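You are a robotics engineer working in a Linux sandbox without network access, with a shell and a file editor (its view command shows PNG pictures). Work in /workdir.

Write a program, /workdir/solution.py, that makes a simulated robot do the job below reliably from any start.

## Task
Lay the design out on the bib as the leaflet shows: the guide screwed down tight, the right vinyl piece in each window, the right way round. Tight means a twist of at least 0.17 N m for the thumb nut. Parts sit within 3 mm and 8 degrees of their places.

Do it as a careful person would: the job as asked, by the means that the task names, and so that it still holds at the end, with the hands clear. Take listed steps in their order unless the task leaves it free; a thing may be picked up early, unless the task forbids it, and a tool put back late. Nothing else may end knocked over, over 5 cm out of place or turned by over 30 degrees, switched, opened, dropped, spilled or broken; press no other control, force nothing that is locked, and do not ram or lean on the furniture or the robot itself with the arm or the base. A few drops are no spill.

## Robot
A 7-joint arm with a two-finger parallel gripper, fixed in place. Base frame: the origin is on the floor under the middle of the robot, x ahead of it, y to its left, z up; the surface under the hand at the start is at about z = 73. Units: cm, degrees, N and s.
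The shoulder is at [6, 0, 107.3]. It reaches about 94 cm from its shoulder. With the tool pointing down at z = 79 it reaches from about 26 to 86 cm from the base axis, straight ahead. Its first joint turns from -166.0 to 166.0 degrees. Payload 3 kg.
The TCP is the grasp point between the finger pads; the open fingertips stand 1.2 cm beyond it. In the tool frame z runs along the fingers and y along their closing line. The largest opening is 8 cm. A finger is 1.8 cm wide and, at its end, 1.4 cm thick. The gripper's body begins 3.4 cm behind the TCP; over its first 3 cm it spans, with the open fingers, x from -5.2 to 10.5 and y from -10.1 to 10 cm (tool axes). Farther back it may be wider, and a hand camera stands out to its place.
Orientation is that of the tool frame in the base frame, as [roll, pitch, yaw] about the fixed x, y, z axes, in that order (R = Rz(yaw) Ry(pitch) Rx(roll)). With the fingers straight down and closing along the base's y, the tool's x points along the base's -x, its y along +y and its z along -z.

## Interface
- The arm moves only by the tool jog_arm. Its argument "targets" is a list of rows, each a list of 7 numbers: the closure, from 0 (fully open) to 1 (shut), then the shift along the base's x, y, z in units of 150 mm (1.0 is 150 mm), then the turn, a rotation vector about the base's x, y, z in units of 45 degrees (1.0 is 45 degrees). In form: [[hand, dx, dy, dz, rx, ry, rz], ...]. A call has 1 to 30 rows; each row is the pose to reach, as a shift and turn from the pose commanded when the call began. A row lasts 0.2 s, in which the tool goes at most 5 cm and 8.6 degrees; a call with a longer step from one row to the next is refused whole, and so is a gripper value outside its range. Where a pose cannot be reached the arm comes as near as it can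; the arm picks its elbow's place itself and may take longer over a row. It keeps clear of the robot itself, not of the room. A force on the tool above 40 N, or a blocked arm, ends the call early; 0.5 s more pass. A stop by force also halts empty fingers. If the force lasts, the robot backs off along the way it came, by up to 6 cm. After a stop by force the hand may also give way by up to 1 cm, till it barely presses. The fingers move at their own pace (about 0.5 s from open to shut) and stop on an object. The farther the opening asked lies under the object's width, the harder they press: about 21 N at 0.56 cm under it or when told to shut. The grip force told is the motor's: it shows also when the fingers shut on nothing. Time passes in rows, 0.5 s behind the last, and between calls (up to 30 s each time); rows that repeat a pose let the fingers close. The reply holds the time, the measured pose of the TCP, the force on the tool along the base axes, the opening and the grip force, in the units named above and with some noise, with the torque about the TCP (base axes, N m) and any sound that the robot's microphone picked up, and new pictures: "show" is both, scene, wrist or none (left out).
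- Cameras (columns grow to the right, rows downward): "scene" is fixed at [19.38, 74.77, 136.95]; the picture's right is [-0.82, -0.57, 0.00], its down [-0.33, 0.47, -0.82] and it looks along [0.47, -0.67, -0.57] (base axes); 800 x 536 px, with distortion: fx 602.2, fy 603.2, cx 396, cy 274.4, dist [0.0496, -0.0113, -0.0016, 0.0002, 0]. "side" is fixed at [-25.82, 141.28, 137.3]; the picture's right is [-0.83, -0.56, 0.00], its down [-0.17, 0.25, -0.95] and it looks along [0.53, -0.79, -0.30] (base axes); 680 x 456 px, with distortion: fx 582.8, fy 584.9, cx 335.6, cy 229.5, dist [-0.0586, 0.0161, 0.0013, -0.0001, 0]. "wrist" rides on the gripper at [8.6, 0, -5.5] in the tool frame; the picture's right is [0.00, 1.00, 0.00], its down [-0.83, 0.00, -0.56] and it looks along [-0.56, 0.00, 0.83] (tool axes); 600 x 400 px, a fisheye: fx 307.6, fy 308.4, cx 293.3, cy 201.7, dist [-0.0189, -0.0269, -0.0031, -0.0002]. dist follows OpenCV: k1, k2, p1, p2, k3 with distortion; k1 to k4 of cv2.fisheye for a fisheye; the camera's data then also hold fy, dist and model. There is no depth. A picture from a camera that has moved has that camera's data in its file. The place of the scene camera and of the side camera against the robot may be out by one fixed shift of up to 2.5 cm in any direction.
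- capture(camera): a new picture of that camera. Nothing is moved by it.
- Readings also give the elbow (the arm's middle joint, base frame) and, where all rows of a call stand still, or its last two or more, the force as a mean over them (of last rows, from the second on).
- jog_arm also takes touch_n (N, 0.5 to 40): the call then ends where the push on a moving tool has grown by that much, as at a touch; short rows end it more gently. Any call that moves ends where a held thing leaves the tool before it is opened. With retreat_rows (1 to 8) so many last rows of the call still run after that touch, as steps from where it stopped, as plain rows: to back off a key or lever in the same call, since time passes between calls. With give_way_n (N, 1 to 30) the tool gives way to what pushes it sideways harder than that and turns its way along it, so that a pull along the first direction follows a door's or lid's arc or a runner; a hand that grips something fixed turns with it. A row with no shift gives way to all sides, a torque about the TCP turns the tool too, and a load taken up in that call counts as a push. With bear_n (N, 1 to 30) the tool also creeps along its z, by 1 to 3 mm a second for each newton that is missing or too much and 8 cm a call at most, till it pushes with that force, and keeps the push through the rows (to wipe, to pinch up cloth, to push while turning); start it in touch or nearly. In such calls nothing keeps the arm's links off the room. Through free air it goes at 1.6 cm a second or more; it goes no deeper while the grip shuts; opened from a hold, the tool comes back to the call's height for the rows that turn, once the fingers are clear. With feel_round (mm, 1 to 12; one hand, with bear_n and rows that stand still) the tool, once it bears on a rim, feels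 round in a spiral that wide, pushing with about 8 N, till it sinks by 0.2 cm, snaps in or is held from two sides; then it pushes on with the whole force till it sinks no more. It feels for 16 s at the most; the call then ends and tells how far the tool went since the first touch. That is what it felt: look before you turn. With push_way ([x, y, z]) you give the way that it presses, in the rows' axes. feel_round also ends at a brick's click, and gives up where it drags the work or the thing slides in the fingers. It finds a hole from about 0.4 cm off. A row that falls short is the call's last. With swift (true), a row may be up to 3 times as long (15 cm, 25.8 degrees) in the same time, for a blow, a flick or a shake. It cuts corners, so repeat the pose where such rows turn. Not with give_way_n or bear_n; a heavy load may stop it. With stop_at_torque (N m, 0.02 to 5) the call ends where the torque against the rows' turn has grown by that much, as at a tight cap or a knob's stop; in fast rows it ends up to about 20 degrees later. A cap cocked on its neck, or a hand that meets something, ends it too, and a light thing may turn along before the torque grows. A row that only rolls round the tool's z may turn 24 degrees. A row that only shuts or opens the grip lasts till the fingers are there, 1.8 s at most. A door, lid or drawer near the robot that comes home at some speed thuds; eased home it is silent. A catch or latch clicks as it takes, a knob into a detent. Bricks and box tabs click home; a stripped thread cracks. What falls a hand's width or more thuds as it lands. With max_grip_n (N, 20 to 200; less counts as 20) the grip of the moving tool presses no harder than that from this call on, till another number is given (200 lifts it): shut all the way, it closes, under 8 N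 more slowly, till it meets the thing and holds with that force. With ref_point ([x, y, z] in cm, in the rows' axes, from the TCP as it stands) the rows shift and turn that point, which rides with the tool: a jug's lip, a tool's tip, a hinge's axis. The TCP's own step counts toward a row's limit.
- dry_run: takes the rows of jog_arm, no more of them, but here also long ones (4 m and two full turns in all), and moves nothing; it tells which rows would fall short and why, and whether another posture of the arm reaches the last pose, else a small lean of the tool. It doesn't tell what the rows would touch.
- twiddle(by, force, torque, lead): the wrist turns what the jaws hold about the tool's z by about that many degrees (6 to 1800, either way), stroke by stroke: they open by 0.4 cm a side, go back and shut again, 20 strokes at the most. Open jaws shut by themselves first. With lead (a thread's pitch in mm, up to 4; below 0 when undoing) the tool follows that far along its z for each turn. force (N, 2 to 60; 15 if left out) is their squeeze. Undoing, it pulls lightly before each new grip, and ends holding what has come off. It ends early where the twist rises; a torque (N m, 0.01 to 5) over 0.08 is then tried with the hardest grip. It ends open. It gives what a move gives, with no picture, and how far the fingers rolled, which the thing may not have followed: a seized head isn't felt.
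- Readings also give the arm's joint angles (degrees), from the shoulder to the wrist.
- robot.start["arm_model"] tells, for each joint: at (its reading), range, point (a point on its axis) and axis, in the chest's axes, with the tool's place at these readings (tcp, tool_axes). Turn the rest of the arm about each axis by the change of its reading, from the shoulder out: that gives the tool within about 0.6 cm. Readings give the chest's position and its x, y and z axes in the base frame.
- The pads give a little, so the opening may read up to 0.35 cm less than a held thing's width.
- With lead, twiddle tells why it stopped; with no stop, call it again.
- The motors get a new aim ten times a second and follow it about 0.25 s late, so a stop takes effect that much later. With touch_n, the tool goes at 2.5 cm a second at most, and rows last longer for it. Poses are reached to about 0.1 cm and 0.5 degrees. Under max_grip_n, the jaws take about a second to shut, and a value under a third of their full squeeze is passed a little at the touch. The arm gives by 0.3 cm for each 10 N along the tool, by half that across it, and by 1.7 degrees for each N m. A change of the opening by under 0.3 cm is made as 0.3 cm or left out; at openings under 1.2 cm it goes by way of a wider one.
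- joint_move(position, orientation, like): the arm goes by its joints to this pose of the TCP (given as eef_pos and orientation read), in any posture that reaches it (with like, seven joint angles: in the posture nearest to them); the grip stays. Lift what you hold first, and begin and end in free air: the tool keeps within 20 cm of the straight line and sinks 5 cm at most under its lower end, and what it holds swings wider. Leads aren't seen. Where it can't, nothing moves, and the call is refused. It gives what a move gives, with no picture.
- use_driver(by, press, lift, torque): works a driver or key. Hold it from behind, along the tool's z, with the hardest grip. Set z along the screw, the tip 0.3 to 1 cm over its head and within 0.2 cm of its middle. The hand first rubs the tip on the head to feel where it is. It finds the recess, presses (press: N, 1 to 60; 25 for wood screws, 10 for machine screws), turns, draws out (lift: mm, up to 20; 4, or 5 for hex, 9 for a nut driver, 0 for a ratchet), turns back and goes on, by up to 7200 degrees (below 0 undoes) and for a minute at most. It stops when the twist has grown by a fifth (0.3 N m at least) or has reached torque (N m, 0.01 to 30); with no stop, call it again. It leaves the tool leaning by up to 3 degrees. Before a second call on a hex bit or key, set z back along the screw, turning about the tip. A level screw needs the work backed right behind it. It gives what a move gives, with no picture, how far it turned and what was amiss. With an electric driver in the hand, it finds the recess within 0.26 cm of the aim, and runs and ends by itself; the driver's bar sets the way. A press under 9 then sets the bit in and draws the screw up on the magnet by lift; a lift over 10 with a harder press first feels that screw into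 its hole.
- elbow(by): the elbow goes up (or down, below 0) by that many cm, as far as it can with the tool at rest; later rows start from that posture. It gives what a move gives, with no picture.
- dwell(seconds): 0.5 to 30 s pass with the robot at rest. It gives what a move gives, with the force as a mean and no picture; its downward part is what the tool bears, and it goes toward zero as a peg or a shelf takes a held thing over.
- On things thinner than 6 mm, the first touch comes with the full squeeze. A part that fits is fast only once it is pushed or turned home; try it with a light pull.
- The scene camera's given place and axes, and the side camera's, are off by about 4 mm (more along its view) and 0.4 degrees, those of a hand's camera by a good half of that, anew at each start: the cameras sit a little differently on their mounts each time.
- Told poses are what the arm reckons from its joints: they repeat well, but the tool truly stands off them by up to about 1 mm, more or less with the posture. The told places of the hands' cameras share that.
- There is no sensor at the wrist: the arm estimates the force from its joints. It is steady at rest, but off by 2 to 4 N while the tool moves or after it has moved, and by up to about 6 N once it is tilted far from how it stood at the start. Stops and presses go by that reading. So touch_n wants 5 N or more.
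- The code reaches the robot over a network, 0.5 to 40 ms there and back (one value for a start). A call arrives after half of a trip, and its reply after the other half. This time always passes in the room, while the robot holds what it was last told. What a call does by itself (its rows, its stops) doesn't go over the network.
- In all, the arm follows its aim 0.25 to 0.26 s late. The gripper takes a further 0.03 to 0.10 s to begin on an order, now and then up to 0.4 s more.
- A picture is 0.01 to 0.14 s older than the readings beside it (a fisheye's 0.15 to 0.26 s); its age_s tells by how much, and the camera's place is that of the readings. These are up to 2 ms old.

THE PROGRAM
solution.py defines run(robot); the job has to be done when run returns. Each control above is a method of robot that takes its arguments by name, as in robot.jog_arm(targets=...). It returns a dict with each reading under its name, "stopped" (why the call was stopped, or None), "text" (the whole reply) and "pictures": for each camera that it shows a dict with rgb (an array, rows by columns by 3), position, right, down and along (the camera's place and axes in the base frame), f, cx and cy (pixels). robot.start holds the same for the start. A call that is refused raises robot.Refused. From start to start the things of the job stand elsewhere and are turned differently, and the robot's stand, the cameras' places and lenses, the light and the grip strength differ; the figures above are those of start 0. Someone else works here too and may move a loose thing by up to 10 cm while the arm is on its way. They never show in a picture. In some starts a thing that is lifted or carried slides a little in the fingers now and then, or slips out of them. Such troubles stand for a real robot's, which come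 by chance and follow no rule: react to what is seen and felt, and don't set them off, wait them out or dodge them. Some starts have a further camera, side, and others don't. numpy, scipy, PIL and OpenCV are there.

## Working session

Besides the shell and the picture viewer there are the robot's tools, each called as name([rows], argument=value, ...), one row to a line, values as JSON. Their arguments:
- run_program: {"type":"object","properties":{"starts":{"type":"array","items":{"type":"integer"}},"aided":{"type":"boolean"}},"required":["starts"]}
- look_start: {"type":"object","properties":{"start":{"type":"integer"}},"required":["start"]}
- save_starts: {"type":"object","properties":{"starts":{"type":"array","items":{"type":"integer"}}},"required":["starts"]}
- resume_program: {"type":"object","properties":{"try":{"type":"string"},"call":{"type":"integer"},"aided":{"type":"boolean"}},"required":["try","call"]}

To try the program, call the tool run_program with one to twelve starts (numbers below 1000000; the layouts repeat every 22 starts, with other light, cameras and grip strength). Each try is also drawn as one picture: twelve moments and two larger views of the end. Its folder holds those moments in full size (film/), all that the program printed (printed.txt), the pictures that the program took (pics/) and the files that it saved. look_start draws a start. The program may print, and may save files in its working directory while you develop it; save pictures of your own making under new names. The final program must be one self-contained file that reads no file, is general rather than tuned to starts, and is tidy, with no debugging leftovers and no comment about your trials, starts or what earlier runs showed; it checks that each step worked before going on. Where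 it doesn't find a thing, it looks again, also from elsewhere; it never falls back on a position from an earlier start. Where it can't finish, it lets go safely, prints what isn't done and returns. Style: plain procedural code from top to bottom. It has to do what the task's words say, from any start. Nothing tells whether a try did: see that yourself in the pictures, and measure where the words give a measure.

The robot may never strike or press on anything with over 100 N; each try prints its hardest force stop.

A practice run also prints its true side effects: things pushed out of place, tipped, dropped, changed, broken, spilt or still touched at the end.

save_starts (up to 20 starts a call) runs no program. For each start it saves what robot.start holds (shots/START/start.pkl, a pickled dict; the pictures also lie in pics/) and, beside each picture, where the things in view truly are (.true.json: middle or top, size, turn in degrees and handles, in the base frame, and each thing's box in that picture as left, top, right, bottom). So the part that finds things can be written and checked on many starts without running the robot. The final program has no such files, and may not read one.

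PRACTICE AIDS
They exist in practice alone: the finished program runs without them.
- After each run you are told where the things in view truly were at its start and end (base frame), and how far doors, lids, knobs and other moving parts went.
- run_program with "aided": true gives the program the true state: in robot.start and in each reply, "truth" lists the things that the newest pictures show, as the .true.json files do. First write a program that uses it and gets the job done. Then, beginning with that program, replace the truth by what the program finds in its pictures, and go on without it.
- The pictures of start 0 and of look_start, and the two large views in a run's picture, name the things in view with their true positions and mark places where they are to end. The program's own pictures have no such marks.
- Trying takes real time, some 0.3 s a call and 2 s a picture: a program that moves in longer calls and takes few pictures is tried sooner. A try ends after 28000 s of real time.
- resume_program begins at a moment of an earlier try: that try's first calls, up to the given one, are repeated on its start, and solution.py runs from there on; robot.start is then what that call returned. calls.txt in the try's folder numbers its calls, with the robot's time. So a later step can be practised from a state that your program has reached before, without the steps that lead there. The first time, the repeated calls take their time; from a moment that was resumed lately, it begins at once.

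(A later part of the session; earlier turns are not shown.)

```bash
cd /workdir && cat src/p5_motion.py
```

```text
# ---------------------------------------------------------------- moving the arm

def note(job, reading):
    job.reading = reading
    job.tool = pose(reading['eef_pos'], Rotation.from_euler('xyz', reading['orientation'], degrees=True).as_matrix())


def is_at(job, goal, leeway):
    """Whether the tool is within leeway (cm, and six times as many degrees) of goal."""
    return max(np.linalg.norm((goal - job.tool)[:3, 3]), np.linalg.norm(turn_between(job.tool, goal)) / 6) < leeway


def follow(job, poses, **options):
    """Runs through the poses and comes to rest; gives the reason if the robot stopped short."""
    goal = poses[-1]
    rows = [[job.closure, *(step[:3, 3] - job.aim[:3, 3]) / 15, *turn_between(job.aim, step) / 45]
            for step in poses + [goal] * 4]
    note(job, job.robot.jog_arm(targets=np.array(rows).tolist(), **options))
    stopped = job.reading['stopped']
    job.aim = goal if is_at(job, goal, 0.2) and not stopped else job.tool
    if job.held and 'left the tool' in (stopped or ''):
        raise lost(job)
    return stopped


def lost(job):
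    """Notes where the held thing was when it got away; gives the mishap."""
    name, job.held = job.held, None
    job.last_seen[name] = [(job.tool @ job.in_hand)[:3, 3] * (1, 1, 0) + (DESK + 1) * UP] + job.last_seen[name][-1:]
    return Trouble(f'the {name} is not in the fingers')


def move(job, *stops):
    """Goes through free air by way of these poses."""
    for goal in stops:
        for _ in range(3):
            if not np.allclose(job.aim, goal) and follow(job, route(job.aim, goal, 3.0 if job.held else 4.5)[:26]):
                raise Trouble(f'the arm stopped on its way ({job.reading["stopped"]})')
        if not is_at(job, goal, 3):
            raise Trouble('the arm does not get there')


def creep(job, goal, **options):
    """A short, exact move, in steps just long enough for the arm to follow each."""
    way, turn = goal[:3, 3] - job.aim[:3, 3], turn_between(job.aim, goal)
    count = int(np.clip(max(np.linalg.norm(way) / 0.14, np.linalg.norm(turn) / 4), 1, 26))
    stopped = follow(job, [pose(job.aim[:3, 3] + way * part, rotation(turn * part) @ job.aim[:3, :3])
                           for part in np.arange(1, count + 1) / count], **options)
    job.aim = job.tool
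    return stopped


def jaws(job, opening, **options):
    job.closure = 1 - opening / 8
    follow(job, [job.aim], **options)


def room(job, points):
    """How far points stay off the leaflet, and above the trays' contents, the jig and the guide's knob."""
    over_bare = job.bare is not None and np.linalg.norm((points - job.bare)[:, :2], axis=1) < BARE + 1
    gaps = [points[:, 2] - DESK - np.where(over_bare, 0.5, 2.6)]
    if job.leaflet is not None:
        gaps.append(leaflet_gap(job, points))
    for frame, middle, half, top in ((job.jig, 0, (16, 11), 4.5), (job.guide, KNOB, (2, 2), KNOB_TOP)):
        if frame is not None:
            local = carried(inverse(frame), points) - middle
            gaps.append(np.maximum((abs(local[:, :2]) - half).max(1), local[:, 2] - top))
    return np.min(gaps)


def leaflet_gap(job, points):
    local = carried(inverse(job.leaflet), points)
    return np.maximum(local[:, 2], abs(local[:, 1]) - LEAFLET_WIDTH / 2)


def load(job):
    """The hand and what it holds, as points in the tool's frame."""
    return np.concatenate([HULL, carried(job.in_hand, LOOKS[job.held].body) if job.held else FINGERTIPS])


def strain(job, tool):
    """How awkward a pose is for the arm; infinite where it is out of reach or the hand's body would touch something."""
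    beyond, wind = stretch(tool)
    if beyond > 0 or wind > WIND_PLAY or room(job, carried(tool, HULL)) < 0.5:
        return np.inf
    return (4 * max(0, 3 - leaflet_gap(job, carried(tool, HULL)).min()) + 4 * max(0, beyond + 1)
            + max(0, wind + 12 - WIND_PLAY) + wind / 100)


def drawn_back(job, tool):
    """The pose, drawn toward the robot till it is within reach and clear of the leaflet."""
    while job.leaflet is not None and leaflet_gap(job, carried(tool, load(job))).min() < 2:
        tool = shifted(tool, (-0.5, 0, 0))
    return within_reach(tool)


def travel(job, goal):
    """Goes up, across and down to goal, by the lowest and straightest way that is clear."""
    points = load(job)
    for rise, back in sorted(product(np.arange(0, 16, 0.5), (0, 4, 8, 14)), key=lambda way: way[0] + way[1] / 4):
        height = max(job.aim[2, 3], goal[2, 3]) + rise
        start, end = (within_reach(shifted(tool, UP * (height - tool[2, 3]))) for tool in (job.aim, goal))
        stops = [start, shifted(start, (-back, 0, 0)), shifted(end, (-back, 0, 0)), end]
        if all(room(job, carried(tool, points)) > 0.8
               for a, b in zip(stops, stops[1:]) for tool in [a] + route(a, b, 1.5, 6)):
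            move(job, *stops)
            if abs(job.reading['joint angles'][2]) > 20 and job.held:
                note(job, job.robot.elbow(by=5))
            return move(job, goal)
    raise Trouble('no way there is clear')


def straighten(job):
    """Once the elbow has wandered aside, brings the arm upright again, high over the desk."""
    if abs(job.reading['joint angles'][2]) > 25:
        way = outward(job.aim[:3, 3])
        travel(job, pose(SHOULDER * (1, 1, 0) + 56 * way + (DESK + 21) * UP, hand(heading(way) + WIND_MIDDLE)))
        note(job, job.robot.joint_move(position=job.reading['eef_pos'], orientation=job.reading['orientation'],
                                       like=[heading(way), 15, 0, 120, 0, 45, -WIND_MIDDLE]))
        job.aim = job.tool


# ---------------------------------------------------------------- looking

def snap(job):
    """A new picture from the hand, with the camera's pose."""
    view = make_view(job.robot.capture(camera='wrist')['pictures']['wrist'], job.tool, job.reading['grip_width'],
                     job.mount, job.white)
    return view, job.tool @ job.mount


def look_at(job, place, distance, wind=0.0, pitch=-10.0):
    """A picture of a place from that distance; wind turns the camera round it, from the robot's side."""
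    turn = hand(heading(outward(place)) + wind, pitch)
    ahead = job.mount[:3, 3] + distance * rotation((0, -26, 0)) @ UP
    straighten(job)
    travel(job, drawn_back(job, pose(place - turn @ ahead, turn)))
    return snap(job)


def survey(job):
    """Pictures of the whole desk from above, each time from other places."""
    aside, wind = ((0, 0), (12, 20), (-12, -20))[job.surveys % 3]
    job.surveys += 1
    job.views = []
    jaws(job, 8)
    for x, pitch, ys in ((42, -15, (-33, -5, 23, 50)), (62, -10, (50, 23, -5, -33))):
        for y in ys:
            straighten(job)
            travel(job, within_reach(pose((x, y + aside, DESK + 27), hand(wind, pitch))))
            job.views.append(snap(job)[0])


def over_jig(job, thing):
    return job.jig is not None and bool((abs(carried(inverse(job.jig), thing[:3, 3])[:2]) < PAD.max(0)).all())


def candidates(job, name, view, middle, radius):
    """Matches for a thing that lies on the desk, in a tray or on the jig."""
    camera, rest = view.tool @ job.mount, DESK + LOOKS[name].rest
    if name == 'jig':
        return matches(name, view, camera, rest, middle, radius)
    return [(score, thing) for on_jig, z in ((False, rest + 0.3), (True, rest + BIB_TOP + 0.15))
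            for score, thing in matches(name, view, camera, z, middle, radius)
            if over_jig(job, thing) == on_jig and all(apart(thing, done) > 1.2 for done in job.finished)]


def measure(name, guess, shots, doubt=0.4):
    """A lying thing's pose, fitted to pictures; None if they do not show it near the guess."""
    look = LOOKS[name]
    spans = [span for span in (12, 8, 5, 3) if span < 2 + 15 * doubt] + [2, 2]
    thing, share = fit(look.outline, guess, shots, (doubt, doubt, doubt, 2, 2, 8 * doubt), spans)
    return thing if share > 0.6 else None


def likeliest_lie(guess, shots):
    """The pose of a nut near guess, in whichever way it lies."""
    trials = [fit(nut_outline, guess @ lie, shots, (0.7, 0.7, 0.7, 2, 2, 15), (12, 8, 5, 3, 2, 2)) for lie in NUT_LIES]
    return max(trials, key=lambda trial: trial[1])[0]


def recognise(job, name, shot, place, radius):
    """The thing's pose, if a close picture shows it within radius of a place."""
    for _, guess in sorted(candidates(job, name, shot[0], place, radius), key=lambda match: -match[0]):
        thing = measure(name, likeliest_lie(guess, [shot]) if name == 'nut' else guess, [shot], 0.7)
        if thing is not None and (name not in GLYPHS or resembles(name, thing, shot)):
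            return thing
    return None


def find(job, name):
    """Finds a thing: where it was last, then where the survey shows its like, then by new surveys."""
    for attempt in range(job.attempt, job.attempt + 4):
        found = [match for view in job.views
                 for match in candidates(job, name, view, (view.tool @ job.mount)[:3, 3] + (12, 0, 0), 22)]
        places = [thing[:3, 3] for _, thing in sorted(found, key=lambda match: -match[0])]
        places = [place for place in places if all(np.linalg.norm(place - old) > 2.5 for old in job.emptied)]
        places, visited = job.last_seen.get(name, []) + places, []
        for place in places:
            if len(visited) < 5 and all(np.linalg.norm(place - old) > 4 for old in visited):
                visited.append(place)
                jaws(job, 8)
                wind, pitch = ((0, -10), (60, -5), (-60, -5), (150, -10))[attempt % 4]
                shot = look_at(job, place, LOOKS[name].distance, wind, pitch)
                thing = recognise(job, name, shot, place, 13)
                if thing is not None:
                    job.last_seen[name] = [thing[:3, 3]]
                    return thing, shot
        if attempt > job.attempt:
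            job.emptied = []
            survey(job)
    raise Trouble(f'the {name} is nowhere to be seen')


def clutter(shot, place, offsets):
    """How much detail a picture shows at these offsets from a place; bare ground gives about 0."""
    view, camera = shot
    places = pixels(view, carried(inverse(camera), place + np.c_[offsets, np.zeros(len(offsets))]))
    grey = cv2.GaussianBlur(np.log(view.rgb + 10), (0, 0), 1.5)
    detail = np.hypot(*np.gradient(grey, axis=(0, 1))).max(2)
    return np.where(in_sight(view, places), map_coordinates(detail, places.T[::-1], order=1), 0.02).mean()
```

```bash
cd /workdir && cat src/p6_steps.py
```

```text
# ---------------------------------------------------------------- picking up and setting down

def grasp_pose(name, thing, turn, pitch, roll):
    """The tool on a thing's grip, turned against the thing, pitched and rolled, with the fingertips as high as ever."""
    hand_turn = hand(heading(thing[:3, 0]) + turn, pitch) @ rotation((roll, 0, 0))
    tips = carried(thing, LOOKS[name].grip) + UP * (0.9 * sine(pitch) - 0.4 * (name == 'nut'))
    return pose(tips - 1.2 * hand_turn[:, 2], hand_turn)


def skew(turn):
    """How far a closing line is off the thing's y."""
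    return wrapped(2 * turn) / 2


def plan_grasp(job, name, thing, target, shot):
    """The turn, pitch and roll of the handiest grasp; a tab that is taken askew turns square to the jaws."""
    yaw, rolls, best_pitch = heading(thing[:3, 0]), [0], 27 * (thing[2, 2] < -0.7)
    if name == 'nut':
        pads = np.array([(x, side * y, 0) for x, y, side in product((-1, 0, 1), np.arange(1.9, 3.4, 0.1), (-1, 1))])
        turns = {turn: 400 * clutter(shot, thing[:3, 3], carried(flat(0, 0, 0, yaw + turn), pads)[:, :2])
                 for turn in range(0, 360, 10)} if slope(thing) < 45 else {90: 0, 270: 100}
    elif name == 'guide':
        turns = {turn: 0.1 * abs(skew(turn)) for turn in range(0, 360, 5)}
    else:
        turns, rolls = {turn: abs(skew(turn)) for turn in range(0, 360, 5) if abs(skew(turn)) <= 35}, range(-12, 13, 3)
    for turn, tried in product(turns, job.blocked):
        turns[turn] += 40 * (abs(skew(yaw + turn - tried)) < 22)
    grasps = sorted((cost + abs(pitch - best_pitch) / 2 + (pitch - best_pitch) ** 2 / 100 + 4 * abs(roll), turn, pitch, roll)
                    for (turn, cost), pitch, roll in product(turns.items(), range(-39, 40, 3), rolls))
    best = (np.inf,)
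    for cost, turn, pitch, roll in grasps:
        if cost >= best[0]:
            break
        cost += strain(job, grasp_pose(name, thing, turn, pitch, roll))
        if name != 'nut' and cost < best[0]:
            held_turn = turn if name == 'guide' else turn - skew(turn)
            cost += min(strain(job, grasp_pose(name, target, held_turn, pitch, 0)), 200 if name == 'guide' else 25)
        best = min(best, (cost, turn, pitch, roll))
    if best[0] == np.inf:
        raise Trouble(f'the {name} is out of reach')
    return best[1:]


def check_hold(job, play=0.01):
    """Measures how the held thing sits in the fingers; gives the picture with that thing masked.

    One picture tells distance poorly, so the place known from the grasp counts as long as the picture agrees with it.
    """
    look, (view, camera) = LOOKS[job.held], snap(job)
    shots, loose = [(view, job.mount)], (0.2, 0.04, 0.2, 0.3, 3, 0.3)
    firm, share = fit(look.outline, job.gripped, shots, (play, 0.03, 0.01, 0.2, 0.3, 0.2), (8, 5, 3, 2, 2))
    best = fit(look.outline, job.gripped, shots, loose, (8, 5, 3, 2, 2))
    if best[1] < 0.75:
        for slide, swing in product((0, 0.3, 0.6), (0, 4, -4, 9, -9, 16, -16)):
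            guess = pose((0, 0, slide), rotation((0, swing, 0))) @ job.gripped
            best = max(best, fit(look.outline, guess, shots, loose, (12, 8, 5, 3, 2, 2)), key=lambda trial: trial[1])
    if best[1] < 0.5:
        if job.reading['grip_width'] < 0.02 + look.width / 4:
            raise lost(job)
        raise Trouble(f'the {job.held} does not sit well in the fingers')
    job.in_hand = firm
    if share < best[1] - 0.15 or np.linalg.norm((firm - job.gripped)[::2, 3]) > 0.06 + play:
        job.in_hand = job.gripped = best[0]
    if job.held != 'guide':
        hide(view, carried(inverse(job.mount) @ job.in_hand, look.body))
    return view, camera


def pick_up(job, name, target):
    """Finds a thing and takes it, in a way that suits the target if there is one such."""
    look = LOOKS[name]
    thing, shot = find(job, name)
    turn, pitch, roll = plan_grasp(job, name, thing, target, shot)
    askew = skew(turn) if name in WINDOWS else 0
    jaws(job, look.width + 0.9 + 1.8 * sine(askew) + 2 * sine(roll))
    shots = [shot]
    for height in (6, 2.5):
        travel(job, shifted(grasp_pose(name, thing, turn, pitch, roll), UP * height))
        shots.append(snap(job))
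        if measure(name, thing, shots[-1:]) is None:
            raise Trouble(f'the {name} is no longer where it was')
        thing = fit(look.outline, thing, shots, (0.3, 0.3, 0.3, 0.5, 0.5, 3), (5, 3, 2, 2))[0]
    grasp = grasp_pose(name, thing, turn, pitch, roll)
    creep(job, shifted(grasp, UP * 2))
    if not is_at(job, shifted(grasp, UP * 2), 0.3):
        raise Trouble(f'the arm does not get over the {name}')
    # The guide is taken with a fingertip on its plate, so that the pads stay clear of the knob's cap.
    touched = creep(job, shifted(grasp, -UP * 0.7 * (name == 'guide')), touch_n=7)
    if job.tool[2, 3] - grasp[2, 3] > 0.55:
        job.blocked.append(heading(thing[:3, 0]) + turn)
        raise Trouble(f'the fingers met something beside the {name}')
    if touched and name != 'guide':
        creep(job, shifted(job.tool, UP * 0.15))
    jaws(job, 0)
    job.held, job.source, job.blocked = name, job.tool, []
    job.emptied.append(thing[:3, 3])
    square = job.tool[:3, :3] @ rotation((-roll, 0, 0))
    job.in_hand = job.gripped = pose(carried(inverse(job.tool), carried(thing, look.grip)) * (1, 0, 1),
                                     square.T @ rotation(UP * askew) @ levelled(thing)[:3, :3]) @ pose(-look.grip)
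    if name == 'guide':
        job.guide = None
    move(job, shifted(job.aim, UP * 1.5))
    check_hold(job, 0.01 + sine(askew))
    job.gripped = job.in_hand


def holding(job, target):
    """The tool's pose that has the held thing at target."""
    return target @ inverse(job.in_hand)


def put(job, target, height):
    """Carries the held thing to that height over target, lines it up, lowers it and lets go.

    Where it catches on a rim, it is lifted, measured again and tried a little aside.
    """
    travel(job, shifted(holding(job, target), UP * (height + 1.5)))
    check_hold(job)
    for tries, aside in enumerate(((0, 0), (0.05, 0), (-0.05, 0), (0, 0.06), (0, -0.06), (0.12, 0), (-0.12, 0))):
        creep(job, shifted(holding(job, target), UP * height))
        shot = check_hold(job)
        if job.guide is not None and over_jig(job, target):
            on_guide = inverse(job.guide) @ target
            remeasure_guide(job, [shot])
            target = job.guide @ on_guide
        tool = holding(job, target @ pose((*aside, 0)))
        creep(job, shifted(tool, UP * (height - 0.2)))
        if not is_at(job, shifted(tool, UP * (height - 0.2)), 0.2):
            raise Trouble(f'the arm does not get the {job.held} over its place')
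        creep(job, tool, touch_n=8)
        if job.tool[2, 3] - tool[2, 3] < 0.12 + 0.025 * tries:
            job.last_seen[job.held] = [target[:3, 3]]
            return release(job)
        creep(job, shifted(job.aim, UP * 0.8))
    raise Trouble(f'the {job.held} does not go down into its place')


def release(job):
    """Opens the fingers just enough, and lifts them off the thing."""
    name, job.held = job.held, None
    jaws(job, LOOKS[name].width + 0.7)
    if job.reading['grip_width'] < LOOKS[name].width + 0.2:
        job.held = name
        jaws(job, 0)
        raise Trouble(f'the fingers do not come off the {name}')
    creep(job, shifted(job.aim, UP * 2.5))


def let_go(job):
    """After a mishap: sets down what is still held where it was taken from, and clears the hand."""
    if job.held:
        job.last_seen[job.held] = [(job.source @ job.in_hand)[:3, 3]]
        travel(job, shifted(job.source, UP * 2))
        creep(job, job.source, touch_n=6)
        release(job)
    move(job, shifted(job.aim, UP * max(0, DESK + 12 - job.aim[2, 3])))


def bare_place(job):
    """With a thing in the fingers: looks over the desk near the robot and gives the middle of its barest patch."""
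    middle = np.array([38, job.jig[1, 3] + 10, DESK])
    look_at(job, middle, 36, pitch=0)
    shot = check_hold(job)
    ground = np.array([point for point in product(range(-30, 31), repeat=2) if np.hypot(*point) < 30]) * BARE / 30
    return min((middle + (x, y, 0) for x, y in product((-2, 2), range(-16, 17, 4))),
               key=lambda place: clutter(shot, place, ground))


def take_anew(job, name, target):
    """Sets the held piece down on bare desk, and takes it again in a handier way."""
    place = bare_place(job)
    places = [flat(*place, heading(target[:3, 0]) + turn) for turn in (0, 30, -30, 60, -60, 90, -90, 180)]
    put(job, min(places, key=lambda place: strain(job, shifted(holding(job, place), UP * 2)) > 4), 0.8)
    pick_up(job, name, target)


def turn_over(job):
    """Sets a fallen nut down on bare desk, as near upright as the hand can pitch it; from there it settles by itself."""
    if job.bare is None:
        job.bare = bare_place(job)
    turns = [hand(heading(outward(job.bare)) + WIND_MIDDLE - 90, pitch) @ job.in_hand[:3, :3] for pitch in range(-51, 1, 3)]
    places = [pose(job.bare - UP * (LOOKS['nut'].body @ turn[2]).min(), turn) for turn in turns]
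    put(job, max(places, key=lambda place: place[2, 2] - (strain(job, holding(job, place)) == np.inf) * 2), 0.8)


def take_nut(job):
    """Takes a nut by its rim with its hub down; one that has fallen over is turned over till it stands."""
    for _ in range(5):
        pick_up(job, 'nut', None)
        if is_upright(job.tool @ job.in_hand):
            job.bare = None
            return
        turn_over(job)
    raise Trouble('the nut does not get upright')


# ---------------------------------------------------------------- the steps

def get_bearings(job):
    """Surveys the desk, evens out the camera's colours and finds the leaflet."""
    job.white = np.ones(3, np.float32)
    survey(job)
    desk = np.median([view.rgb[100:250, 150:450] for view in job.views[:4]], (0, 1, 2))
    job.white = desk / desk.mean()
    for view in job.views:
        view.rgb /= job.white
    job.leaflet = find_leaflet([(view, view.tool @ job.mount) for view in job.views[4:]])
    if job.leaflet is None:
        raise Trouble('the leaflet is nowhere to be seen')


def calibrate(job):
    """Finds how the camera sits on the hand, from pictures of the guide from all round."""
    job.guide, _ = find(job, 'guide')
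    sightings = []
    for wind, pitch, distance in ((-90, 0, 16), (-60, 18, 18), (0, -18, 23), (10, 0, 15),
                                  (80, -20, 22), (110, 15, 18), (185, 0, 16), (185, -22, 22)):
        view, camera = shot = look_at(job, job.guide[:3, 3], distance, wind, pitch)
        guide = recognise(job, 'guide', shot, job.guide[:3, 3], 3)
        if guide is None:
            raise Trouble('the guide is no longer where it was')
        sightings.append((view.tool, inverse(camera) @ guide))

    def misses(change):
        mount, guide = nudged(job.mount, change[:6]), nudged(job.guide, change[6:])
        seen = [tool @ mount @ in_camera for tool, in_camera in sightings]
        return np.concatenate([change[:3] / 0.5, change[3:6] / 0.4]
                              + [np.r_[(one - guide)[:3, 3] / 0.03, turn_between(guide, one) / 0.15] for one in seen])
    best = least_squares(misses, np.zeros(12), loss='soft_l1')
    if abs(best.fun[6:]).max() > 5:
        raise Trouble('the pictures of the guide do not agree')
    job.mount = nudged(job.mount, best.x[:6])


def remeasure_jig(job, shots):
    """Follows the jig, which may creep a little on the desk as it is worked on."""
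    job.jig = fit(jig_outline, job.jig, shots, (0.2, 0.2, 0.02, 0.01, 0.01, 0.5), (8, 5, 3, 2, 2))[0]


def remeasure_guide(job, shots):
    """Brings the seated guide's pose up to date on close pictures."""
    guide, share = fit(guide_outline, job.guide, shots, (0.1, 0.1, 0.03, 0.05, 0.05, 0.3), (5, 3, 2, 2))
    if share < 0.5:
        raise Trouble('the guide is no longer where it was')
    job.guide = levelled(guide)


def inspect(job, place, distance=15):
    """Pictures of a place on the seated guide from two sides, on which the guide is measured anew."""
    jaws(job, 8)
    shots = [look_at(job, place, distance, wind + (0, 45, -45)[job.attempt % 3], -4) for wind in (100, 0)]
    remeasure_guide(job, shots)
    return shots


def seat_guide(job):
    """Sets the guide on the jig's two studs."""
    jig, shot = find(job, 'jig')
    shots = [shot, look_at(job, jig[:3, 3], 22, 90)]
    job.jig = levelled(fit(jig_outline, jig, shots, (0.3, 0.3, 0.3, 0.01, 0.01, 1), (5, 3, 2, 2))[0])
    pick_up(job, 'guide', job.jig @ SEAT)
    travel(job, within_reach(holding(job, job.jig @ SEAT @ pose((0, 0, 7)))))
    jig, share = fit(jig_outline, job.jig, [check_hold(job)], (0.1, 0.1, 0.02, 0.01, 0.01, 0.2), (5, 3, 2, 2))
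    if share < 0.5 or apart(jig, job.jig) > 0.2:
        raise Trouble('the jig is no longer where it was')
    put(job, job.jig @ SEAT, STUD_TOP - BIB_TOP + 0.7)
    jaws(job, 8)
    shot = look_at(job, (job.jig @ SEAT)[:3, 3], 20)
    remeasure_jig(job, [shot])
    guide, marks = measure('guide', job.jig @ SEAT, [shot]), [KNOB, *((*hole, 0) for hole in HOLES)]
    if guide is None or abs(carried(inverse(job.jig @ SEAT) @ guide, marks) - marks).max() > 0.25:
        raise Trouble('the guide does not sit on both studs')
    job.guide = levelled(guide)


def find_stud(job, hole):
    """Looks at the stud in this hole; gives its pose at the guide's top, in the guide's frame, and its nut's pose."""
    shots = inspect(job, carried(job.guide, (*hole, 0)))
    remeasure_jig(job, shots)
    offset = carried(inverse(job.guide) @ job.jig @ SEAT, (*hole, 0))[:2] - hole
    stud = pose((*hole + np.clip(offset, -0.15, 0.15), 0))
    halfway = shifted(job.guide @ stud, UP * NUT_TRAVEL / 2)
    nut, share = fit(nut_outline, halfway, shots, (0.08, 0.08, 0.3, 1, 1, 1), (5, 3, 2, 2))
    return stud, nut if share > 0.55 else None


def fasten(job, hole):
    """Sets a nut on the stud in this hole, unless one is there, and screws it down tight."""
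    stud, nut = find_stud(job, hole)
    if nut is None:
        take_nut(job)
        seat = min((stud @ flat(0, 0, NUT_TRAVEL, yaw) for yaw in range(0, 360, 10)),
                   key=lambda seat: strain(job, holding(job, job.guide @ seat)))
        put(job, job.guide @ seat, 1.3)
        stud, nut = find_stud(job, hole)
        if nut is None:
            raise Trouble('the nut does not sit on its stud')
    place = np.r_[nut[:2, 3], job.guide[2, 3] + 1.9]
    jaws(job, NUT_OPENING)
    travel(job, pose(place + UP * 2.5, hand(heading(outward(place)) + WIND_MIDDLE)))
    if not any(twiddle(job, place) for _ in range(5)):
        raise Trouble('the nut does not get tight')
    pull_up(job, place)
    stud, nut = find_stud(job, hole)
    if nut is None or nut[2, 3] - job.guide[2, 3] > 0.6 * NUT_TRAVEL:
        raise Trouble('the nut is not down on the guide')
    job.finished.append(nut)
    job.last_seen['nut'] = []


def straddle(job, place):
    """Lowers the open fingers round the nut."""
    if creep(job, pose(place, hand(heading(-job.aim[:3, 0]))), touch_n=8):
        raise Trouble('the fingers met something beside the nut')


def twiddle(job, place):
    """Screws the nut on, comes up and unwinds the wrist; tells whether the twist rose to the tight mark."""
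    straddle(job, place)
    note(job, job.robot.twiddle(by=1800, force=20, torque=0.19, lead=1.0))
    tight = 'rose to the torque' in (job.reading['stopped'] or '')
    job.aim = job.tool
    creep(job, shifted(job.aim, UP * 2))
    wound = job.reading['joint angles'][6] + WIND_MIDDLE
    follow(job, [nudged(job.aim, np.r_[0, 0, 0, UP * wound * k / 22]) for k in range(1, 23)])
    return tight


def pull_up(job, place):
    """The twist is read coarsely, so the nut gets three more strokes, as tight as a firm grip will turn it."""
    straddle(job, place)
    start = job.aim
    for _ in range(3):
        jaws(job, 0, max_grip_n=35)
        follow(job, [nudged(start, np.r_[0, 0, 0, -UP * angle]) for angle in range(6, 43, 6)])
        jaws(job, NUT_OPENING, max_grip_n=200)
        creep(job, start)
    creep(job, shifted(start, UP * 2))


def window(job, name):
    return job.guide @ pose((*WINDOWS[name], -GUIDE_THICKNESS))


def lies_in_window(job, name, shots):
    """Whether the pictures show the piece flat on the bib, in its window and the right way round."""
    target = window(job, name)
    piece = measure(name, target, shots, 0.2)
    return (piece is not None and apart(piece, target) < 0.2 and abs(piece[2, 3] - target[2, 3]) < 0.18
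            and slope(piece) < 3.5 and abs(turn_between(target, piece)[2]) < 4)


def lay_piece(job, name):
    """Lays a piece in its window, unless it is seen to lie there."""
    if name in job.laid and lies_in_window(job, name, inspect(job, window(job, name)[:3, 3])):
        return
    job.laid.discard(name)
    pick_up(job, name, window(job, name))
    if strain(job, holding(job, window(job, name))) == np.inf:
        take_anew(job, name, window(job, name))
    put(job, window(job, name), 0.85)
    job.laid.add(name)
    if not lies_in_window(job, name, [snap(job), *inspect(job, window(job, name)[:3, 3])]):
        raise Trouble(f'the {name} does not seem to lie in its window')


def review(job):
    """Looks over the finished design, and sees to any piece that is in doubt."""
    shots = inspect(job, job.guide[:3, 3], 18)
    for name in [name for name in WINDOWS if not lies_in_window(job, name, shots)]:
        lay_piece(job, name)


def persist(job, step, *arguments):
    """Does a step, and after a mishap does it again, up to eight times."""
    for job.attempt in range(8):
        try:
            if job.attempt:
                let_go(job)
            return step(job, *arguments)
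        except (Trouble, job.robot.Refused) as trouble:
            print(f'Mishap: {trouble}.')
    raise Trouble('it went wrong eight times')


def withdraw(job):
    let_go(job)
    jaws(job, 8)
    travel(job, pose((50, job.aim[1, 3], DESK + 25), hand(0)))


def run(robot):
    job = SimpleNamespace(robot=robot, closure=0.0, held=None, gripped=None, in_hand=None, source=None,
                          leaflet=None, jig=None, guide=None, bare=None, attempt=0, surveys=0,
                          last_seen={}, emptied=[], blocked=[], finished=[], laid=set())
    note(job, robot.start)
    picture = robot.start['pictures']['wrist']
    job.aim = job.tool
    job.mount = inverse(job.tool) @ pose(picture['position'], Rotation.from_matrix(
        np.transpose([picture['right'], picture['down'], picture['along']])).as_matrix())
    steps = [('looking round', get_bearings), ('checking the camera', calibrate), ('the guide', seat_guide),
             *((f'nut {k + 1}', fasten, hole) for k, hole in enumerate(HOLES)),
             *((f'the {name}', lay_piece, name) for name in WINDOWS), ('the last look', review)]
    try:
        while steps:
            persist(job, *steps[0][1:])
            steps.pop(0)
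        print('Done.')
    except Trouble as trouble:
        print(f'Stopped, as {trouble}. Not done:', ', '.join(step[0] for step in steps))
    try:
        persist(job, withdraw)
    except Trouble:
        print('The hand could not be drawn clear.')
```

```bash
cd /workdir && cat dev/ylib.py; echo ------; cat dev/y2.py; echo ------; cat dev/t53.py; echo -----; cat dev/debug.py; echo ----; cat dev/drops.py; ls runs | tail -30
```

```text
def make_job(robot):
    job = SimpleNamespace(robot=robot, closure=1 - robot.start['grip_width'] / 8, held=None, gripped=None, in_hand=None, source=None,
                          leaflet=None, jig=None, guide=None, bare=None, attempt=0, surveys=0,
                          last_seen={}, emptied=[], blocked=[], finished=[], laid=set())
    note(job, robot.start)
    picture = robot.capture(camera='wrist')['pictures']['wrist']
    job.aim = job.tool
    job.mount = inverse(job.tool) @ pose(picture['position'], Rotation.from_matrix(
        np.transpose([picture['right'], picture['down'], picture['along']])).as_matrix())
    _JOB[0] = job
    return job
def nuts(job):
    return [t for t in job.robot.capture(camera='scene').get('truth') or [] if 'nut' in t['name']]
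------


def make_job(robot):
    job = SimpleNamespace(robot=robot, closure=1 - robot.start['grip_width'] / 8, held=None, gripped=None, in_hand=None, source=None,
                          leaflet=None, jig=None, guide=None, bare=None, attempt=0, surveys=0,
                          last_seen={}, emptied=[], blocked=[], finished=[], laid=set())
    note(job, robot.start)
    picture = robot.capture(camera='wrist')['pictures']['wrist']
    job.aim = job.tool
    job.mount = inverse(job.tool) @ pose(picture['position'], Rotation.from_matrix(
        np.transpose([picture['right'], picture['down'], picture['along']])).as_matrix())
    _JOB[0] = job
    return job
def nuts(job):
    return [t for t in job.robot.capture(camera='scene').get('truth') or [] if 'nut' in t['name']]
def _run(robot):
    job = make_job(robot)
    move(job, shifted(job.aim, UP * 10))
    get_bearings(job); job.jig = flat(70.9, 9.8, DESK, -87); persist(job, calibrate)
    job.guide = flat(72.2, 9.87, DESK + 2.78, -87)
    global likeliest_lie
    real = likeliest_lie
    def wrong(guess, shots):
        T = fit(nut_outline, guess @ flat(0, 0, 0, 84) @ NUT_LIES[2], shots, (0.7, 0.7, 0.7, 2, 2, 15), (12, 8, 5, 3, 2, 2))[0]
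        return T
    likeliest_lie = wrong
    job.last_seen['nut'] = [np.array([75.8, 33.8, 73.5])]
    global plan_grasp
    plan_grasp = lambda *a: (270, 0, 0)
    pick_up(job, 'nut', None)
    print(job.tool @ job.in_hand)
    job.bare = bare_place(job)
    turns = [hand(heading(outward(job.bare)) + WIND_MIDDLE - 90, pitch) @ job.in_hand[:3, :3] for pitch in range(-51, 1, 3)]
    places = [pose(job.bare - UP * (LOOKS['nut'].body @ turn[2]).min(), turn) for turn in turns]
    print([strain(job, holding(job, place)) for place in places])
    put(job, min(places, key=lambda place: place[2, 2] + (strain(job, holding(job, place)) == np.inf) * 2), 0.8)
    print(job.bare, nuts(job))
    jaws(job, 8)
    for d, w, p in ((18, 0, -10), (18, 60, -5), (18, -60, -5), (18, 150, -10), (14, 0, 0), (14, 90, 0), (11, 0, 0), (11, 90, 0), (15, 0, -26), (15, 90, -26), (15, 180, -26)):
        try: look_at(job, job.bare, d, w, p)
        except Trouble as e: print(e)
    print(job.bare, nuts(job))
------
from t50 import *
def detail(shot, points):
    view, camera = shot
    places = pixels(view, carried(inverse(camera), points))
    grey = cv2.GaussianBlur(np.log(view.rgb + 10), (0, 0), SIG)
    d = np.hypot(*np.gradient(grey, axis=(0, 1))).max(2)
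    return np.where(in_sight(view, places), map_coordinates(d, places.T[::-1], order=1), 0.02)
SIG=1.5
def stat(sh,T):
    eye=(inverse(T)@sh[1])[:3,3]
    z=NUT_HEIGHT if eye[2]>0.86 else HUB_HEIGHT
    out=[]
    for rs in ((.6,.7,.8,.9),(.7,.75,.8)):
        P=np.array([(x,y,z) for r in rs for x,y in arc(0,0,r,r)])
        out.append(detail(sh,carried(T,P)).mean()*1000)
    return np.r_[out, np.degrees(np.arcsin(abs(eye[2]-z)/np.linalg.norm(eye))), np.linalg.norm(eye)].round(1)
def best(sh,g):
    tr=lies(g,[sh]); q=np.array([x[1] for x in tr]); return tr[q.argmax()][0],q
if __name__=='__main__':
    print('upturned'); L=load_('048_start2201')
    for k in range(28,39):
        sh=shot(L[k]); T,q=best(sh,flat(41.2,3,73.3)); print(k,stat(sh,T),q[:2].round(2),q[2:].max().round(2))
    print('rim, hub side'); 
    for r,ks in (('048_start2201',(18,19)),('047_start2201',(18,19)),('046_start2201',(17,19,21,23,26,27,20,25,22,24))):
        L=load_(r)
        for k in ks:
            sh=shot(L[k]); T,q=fit(nut_outline,flat(75.85,33.8,73.52,84)@NUT_LIES[2],[sh],(.3,.3,.3,2,2,5),(5,3,2,2)); print(r[:3],k,stat(sh,T),round(q,2),'hub' if (inverse(T)@sh[1])[2,3]<0 else 'plain')
    print('upright'); A=[]
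    for f in sorted(glob.glob('/workdir/runs/03[34]_*/log.pkl')+glob.glob('/workdir/runs/04[14]_*/log.pkl')):
        L=load_(f.split('/')[-2])
        for k,l in enumerate(L):
            if l['tag']=='fasten>pick_up' and L[k-1]['tag'].endswith('look_at'):
                sh=shot(l); ts=[t for t in l['truth'] if 'nut' in t['name'] and np.linalg.norm(np.array(t['centre'][:2])-sh[0].tool[:2,3])<3]
                if not ts: continue
                T,q=best(sh,tp(ts[0])); A.append(np.r_[stat(sh,T),q[:2],q[2:].max()])
    A=np.array(A); print(len(A)); print(np.percentile(A,[0,10,50,90,100],axis=0))
    print(A[np.argsort(-A[:,1])[:6]])
-----


# ================================================================ development only
import pickle as _pickle, traceback as _traceback, sys as _sys
_LOG = []
_run, _snap, _fit, _persist, _follow, _plan, _twiddle, _lies, _creep, _res = run, snap, fit, persist, follow, plan_grasp, twiddle, lies_in_window, creep, resembles
_JOB = [None]
_STD = ('clock', 'eef_pos', 'orientation', 'ft_force', 'mean force', 'moment', 'grip_width', 'finger_force', 'joint', 'elbow', 'chest')
np.set_printoptions(suppress=True, linewidth=200, precision=2)
_trace = open('trace.txt', 'w')
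def _say(*a):
    _trace.write(' '.join(str(x) for x in a) + '\n'); _trace.flush()
def _six(T): return np.r_[T[:3, 3], Rotation.from_matrix(T[:3, :3]).as_euler('xyz', degrees=True)]
def _stack(): return '>'.join(f.name for f in _traceback.extract_stack()[:-2] if f.name in globals() and f.name not in ('run', 'persist', 'snap', 'fit'))
class _Spy:
    def __init__(s, r): s.r = r; s.start = r.start; s.Refused = r.Refused; s.n = 0
    def __getattr__(s, k):
        def call(**a):
            s.n += 1
            if k in ('elbow', 'joint_move'): _say('  POSTURE', k, _JOB[0].reading['joint angles'])
            s.last = getattr(s.r, k)(**a)
            if k == 'twiddle': _say('  TW', [s.last[x] for x in ('fingers rolled', 'stopped', 'eef_pos', 'joint angles', 'grip_width')])
            return s.last
        return call
def snap(job):
    shot = _snap(job); r = job.robot.last
    _LOG.append(dict(tag=_stack(), pic=r['pictures']['wrist'], read={k: v for k, v in job.reading.items() if k not in ('pictures', 'arm_model')},
                     truth=r.get('truth'), mount=job.mount, white=job.white, held=job.held, in_hand=job.in_hand))
    _say('#%d call %d' % (len(_LOG) - 1, job.robot.n), _stack(), _six(job.tool), 'w', job.reading['grip_width'], 'q3', job.reading['joint angles'][2])
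    return shot
def fit(outline, guess, shots, spread, spans):
    T, q = _fit(outline, guess, shots, spread, spans)
    _say('     fit', getattr(outline, '__name__', 'piece')[:5], _sys._getframe(1).f_code.co_name, len(shots), 'q %.2f' % q, _six(T), 'd', T[:3, 3] - guess[:3, 3], turn_between(guess, T))
    return T, q
def persist(job, step, *a):
    _JOB[0] = job
    _say('==', step.__name__, a, 'call', job.robot.n, 'clock', job.reading['clock'])
    return _persist(job, step, *a)
def follow(job, poses, **o):
    r = _follow(job, poses, **o)
    if poses:
        e = job.tool[:3, 3] - poses[-1][:3, 3]
        if r or np.linalg.norm(e) > .15: _say('  !! call', job.robot.n, _stack(), r and r[:60], e, job.reading.get('mean force'), 'w', job.reading['grip_width'], np.round(stretch(poses[-1]), 1))
    t = [l for l in job.reading['text'].split('\n') if not l.startswith(_STD + ('stopped',))]
    if t: _say('  TEXT', t)
    return r
def plan_grasp(job, name, *a):
    r = _plan(job, name, *a); _say('  PLAN', name, r); return r
def twiddle(job, *a):
    r = _twiddle(job, *a); _say('  TW after', a[1:], r, job.reading['joint angles']); return r
_pull = pull_up
def _nuts(job):
    t = job.robot.capture(camera='scene').get('truth') or []
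    return [(x['name'][:5], x['centre'][:2], x['yaw']) for x in t if 'pressing' in x['name'] or ('nut' in x['name'] and x['centre'][2] > 76)]
def pull_up(job, *a):
    _say('  PULL before', _nuts(job)); _pull(job, *a); _say('  PULL after ', _nuts(job))
_jaws = jaws
def jaws(job, opening, **o):
    _jaws(job, opening, **o)
    if o: _say('  JAWS', opening, o, job.reading['finger_force'], job.reading['grip_width'], job.reading.get('mean force'))
def lies_in_window(job, name, shots):
    r = _lies(job, name, shots); _say('  LIES', name, r); return r
def resembles(name, *a):
    r = _res(name, *a); _say('  RESEMBLES', name, r); return r
def creep(job, goal, **o):
    r = _creep(job, goal, **o)
    if _sys._getframe(1).f_code.co_name == 'put' or o: _say('  creep', 'DOWN' if o else '', 'STOP' if r else '', job.tool[:3, 3] - goal[:3, 3], turn_between(goal, job.tool), job.reading.get('mean force'))
    return r
_print = print
def print(*a):
    _print(*a); _say('PRINT', *a)
def run(robot):
    try:
        _run(_Spy(robot))
    finally:
        _say('END clock', _JOB[0].reading['clock'], 'mount', _six(_JOB[0].mount))
        _pickle.dump(_LOG, open('log.pkl', 'wb'))
----


# ================================================================ development only: staged drops
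_put, _check = put, check_hold
_TODO = {'guide': 'source', 'nut': 'target', 'L': 'source', 'C': 'target', 'heart': 'target', 'diamond': 'mid'}
def put(job, target, height):
    name = job.held
    where = _TODO.pop(name, None)
    if where is None:
        return _put(job, target, height)
    rng = np.random.default_rng(int(job.reading['clock'] * 100))
    if where == 'source':
        move(job, shifted(job.aim, UP * rng.uniform(0, 1.5)))
    elif where == 'mid':
        goal = shifted(holding(job, target), UP * (height + 1.5))
        travel(job, shifted(goal, (job.aim[:3, 3] - goal[:3, 3]) * (0.5, 0.5, 0) + UP * 2))
    else:
        travel(job, shifted(holding(job, target), (*rng.uniform(-0.3, 0.3, 2), height + rng.uniform(0, 1.5))))
    _say('  STAGED DROP', name, where, _six(job.tool @ job.in_hand))
    held, job.held = job.held, None
    jaws(job, LOOKS[name].width + 1.0)
    job.held = held
    t = job.robot.capture(camera='scene').get('truth') or []
    _say('  AFTER', [(x['name'][:9], x['centre'], x['yaw']) for x in t if np.linalg.norm(np.array(x['centre'][:2]) - job.tool[:2, 3]) < 10])
    raise lost(job)
041_start205
041_start206
041_start207
041_start208
041_start209
041_start210
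041_start211
042_start212
042_start213
042_start214
042_start215
042_start216
042_start217
043_start2200
043_start2201
043_start2202
043_start2203
043_start2204
043_start2205
043_start2206
043_start2207
043_start2208
043_start2209
043_start2210
044_start2202
044_start2208
045_start2201
046_start2201
047_start2201
048_start2201
```

```bash
cd /workdir && diff <(cat src_bak_043/p[1-6]_*.py) <(cat src/p[1-6]_*.py)
```

```text
16a17
> BARE = 12.0
92a94,97
> def is_upright(matrix):
>     return matrix[2, 2] > 0.7
> 
> 
94c99,101
<     return flat(*matrix[:3, 3], heading(matrix[:3, 0]))
---
>     """The pose with its x level, lying squarely on the side that it nearly lies on."""
>     roll = 90 * round(heading((matrix[2, 2], matrix[2, 1])) / 90)
>     return pose(matrix[:3, 3], rotation(UP * heading(matrix[:3, 0])) @ rotation((roll, 0, 0)))
279,280c286,289
< # A nut's frame lies in the middle of its underside. Set on its stud, it stands NUT_TRAVEL over the guide.
< NUT_RADIUS, NUT_HUB, NUT_HEIGHT, NUT_HOLE, NUT_HUE = 1.21, 0.37, 1.36, 0.36, 42
---
> # A nut's frame lies under the middle of its hub. Set on its stud, it stands NUT_TRAVEL over the guide.
> NUT_RADIUS, NUT_HEIGHT, NUT_HOLE, NUT_HUE = 1.21, 1.36, 0.36, 42
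> HUB_RADIUS, HUB_HEIGHT = 0.69, 0.37
> NUT_MIDDLE = (HUB_HEIGHT + NUT_HEIGHT) / 2
281a291,293
> # The ways a nut can lie, against an upright one in its place: on its hub, upside down, and on its rim.
> NUT_LIES = [np.eye(4), pose(UP * NUT_HEIGHT, rotation((180, 0, 0))),
>             *(flat(0, 0, 0, yaw) @ pose((0, 0.8, NUT_RADIUS), rotation((90, 0, 0))) for yaw in range(0, 360, 30))]
284a297
>     """The outline of the nut's knurled body, with the rim of the end in sight and, unless it is edge on, the hole."""
285a299
>     back, front, hole = (HUB_HEIGHT, NUT_HEIGHT, NUT_HEIGHT) if eye[2] > NUT_MIDDLE else (NUT_HEIGHT, HUB_HEIGHT, 0)
287,288c301,305
<             for rim, z, tint in ((near, NUT_HUB, -BLUE), (near, NUT_HEIGHT, GREY), (far, NUT_HEIGHT, -BLUE))]
<     return np.concatenate(rims + [edge_loop(arc(0, 0, NUT_HOLE, NUT_HOLE, 0, 340, 18), NUT_HEIGHT, -GREY, 1)])
---
>             for rim, z, tint in ((near, back, -BLUE), (near, front, GREY), (far, front, -BLUE))]
>     if abs(eye[2] - NUT_MIDDLE) > 0.25 * np.linalg.norm(eye):
>         return np.concatenate(rims + [edge_loop(arc(0, 0, NUT_HOLE, NUT_HOLE, 0, 340, 18), hole, -GREY, 1)])
>     sides = arc(0, 0, NUT_RADIUS, NUT_RADIUS, heading(eye) - 90, heading(eye) + 90, 2)
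>     return np.concatenate(rims + [edge_row((x, y, back), (x, y, front), (x, y, 0), -BLUE, 0.15) for x, y in sides])
459a477,478
>     body = np.array([(x, y, z) for radius, z in ((HUB_RADIUS, 0), (1.3, HUB_HEIGHT), (1.3, NUT_HEIGHT))
>                      for x, y in arc(0, 0, radius, radius)])
461,462c480
<                            rest=0.0, distance=18, grip=0.4 * UP, width=2 * NUT_RADIUS,
<                            body=np.array([*product((-1.2, 1.2), (-1.2, 1.2), (0, NUT_HEIGHT))]),
---
>                            rest=0.0, distance=18, grip=0.8 * UP, width=2 * NUT_RADIUS, body=body,
602c620,621
<     gaps = [points[:, 2] - DESK - 2.6]
---
>     over_bare = job.bare is not None and np.linalg.norm((points - job.bare)[:, :2], axis=1) < BARE + 1
>     gaps = [points[:, 2] - DESK - np.where(over_bare, 0.5, 2.6)]
716a736,741
> def likeliest_lie(guess, shots):
>     """The pose of a nut near guess, in whichever way it lies."""
>     trials = [fit(nut_outline, guess @ lie, shots, (0.7, 0.7, 0.7, 2, 2, 15), (12, 8, 5, 3, 2, 2)) for lie in NUT_LIES]
>     return max(trials, key=lambda trial: trial[1])[0]
> 
> 
720c745
<         thing = measure(name, guess, [shot], 0.7)
---
>         thing = measure(name, likeliest_lie(guess, [shot]) if name == 'nut' else guess, [shot], 0.7)
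764c789
<     tips = carried(thing, LOOKS[name].grip) + UP * 0.9 * sine(pitch)
---
>     tips = carried(thing, LOOKS[name].grip) + UP * (0.9 * sine(pitch) - 0.4 * (name == 'nut'))
775c800
<     yaw, rolls = heading(thing[:3, 0]), [0]
---
>     yaw, rolls, best_pitch = heading(thing[:3, 0]), [0], 27 * (thing[2, 2] < -0.7)
779c804
<                  for turn in range(0, 360, 10)}
---
>                  for turn in range(0, 360, 10)} if slope(thing) < 45 else {90: 0, 270: 100}
786c811
<     grasps = sorted((cost + abs(pitch) * (0.5 + abs(pitch) / 100) + 4 * abs(roll), turn, pitch, roll)
---
>     grasps = sorted((cost + abs(pitch - best_pitch) / 2 + (pitch - best_pitch) ** 2 / 100 + 4 * abs(roll), turn, pitch, roll)
857c882
<                                      square.T @ rotation(UP * (heading(thing[:3, 0]) + askew))) @ pose(-look.grip)
---
>                                      square.T @ rotation(UP * askew) @ levelled(thing)[:3, :3]) @ pose(-look.grip)
917,924c942,945
< def take_anew(job, name, target):
<     """Sets the held piece down on bare desk near the robot, and takes it again in a handier way."""
<     yaws = heading(target[:3, 0]) + np.array([0, 30, -30, 60, -60, 90, -90, 180])
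<     middle = outward(job.jig[:3, 3]) * 38 + UP * DESK
<     yaw = next((yaw for yaw in yaws if strain(job, shifted(holding(job, flat(*middle, yaw)), UP * 6)) < 4), None)
<     if yaw is None:
<         raise Trouble(f'there is no handy place to set the {name} down')
<     travel(job, shifted(holding(job, flat(*middle, yaw)), UP * 9))
---
> def bare_place(job):
>     """With a thing in the fingers: looks over the desk near the robot and gives the middle of its barest patch."""
>     middle = np.array([38, job.jig[1, 3] + 10, DESK])
>     look_at(job, middle, 36, pitch=0)
926,929c947,956
<     ground = np.array([*product(np.arange(-4.5, 4.6, 0.25), repeat=2)])
<     places = [flat(*middle + (x, y, 0), yaw) for x, y in product((-4, 0, 4), (-10, -5, 0, 5, 10))]
<     place = min(places, key=lambda place: clutter(shot, place[:3, 3], ground) + strain(job, holding(job, place)) / 2000)
<     put(job, place, 0.8)
---
>     ground = np.array([point for point in product(range(-30, 31), repeat=2) if np.hypot(*point) < 30]) * BARE / 30
>     return min((middle + (x, y, 0) for x, y in product((-2, 2), range(-16, 17, 4))),
>                key=lambda place: clutter(shot, place, ground))
> 
> 
> def take_anew(job, name, target):
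>     """Sets the held piece down on bare desk, and takes it again in a handier way."""
>     place = bare_place(job)
>     places = [flat(*place, heading(target[:3, 0]) + turn) for turn in (0, 30, -30, 60, -60, 90, -90, 180)]
>     put(job, min(places, key=lambda place: strain(job, shifted(holding(job, place), UP * 2)) > 4), 0.8)
932a960,979
> def turn_over(job):
>     """Sets a fallen nut down on bare desk, as near upright as the hand can pitch it; from there it settles by itself."""
>     if job.bare is None:
>         job.bare = bare_place(job)
>     turns = [hand(heading(outward(job.bare)) + WIND_MIDDLE - 90, pitch) @ job.in_hand[:3, :3] for pitch in range(-51, 1, 3)]
>     places = [pose(job.bare - UP * (LOOKS['nut'].body @ turn[2]).min(), turn) for turn in turns]
>     put(job, max(places, key=lambda place: place[2, 2] - (strain(job, holding(job, place)) == np.inf) * 2), 0.8)
> 
> 
> def take_nut(job):
>     """Takes a nut by its rim with its hub down; one that has fallen over is turned over till it stands."""
>     for _ in range(5):
>         pick_up(job, 'nut', None)
>         if is_upright(job.tool @ job.in_hand):
>             job.bare = None
>             return
>         turn_over(job)
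>     raise Trouble('the nut does not get upright')
> 
> 
1027c1074
<         pick_up(job, 'nut', None)
---
>         take_nut(job)
1130c1177
<                           leaflet=None, jig=None, guide=None, attempt=0, surveys=0,
---
>                           leaflet=None, jig=None, guide=None, bare=None, attempt=0, surveys=0,
```

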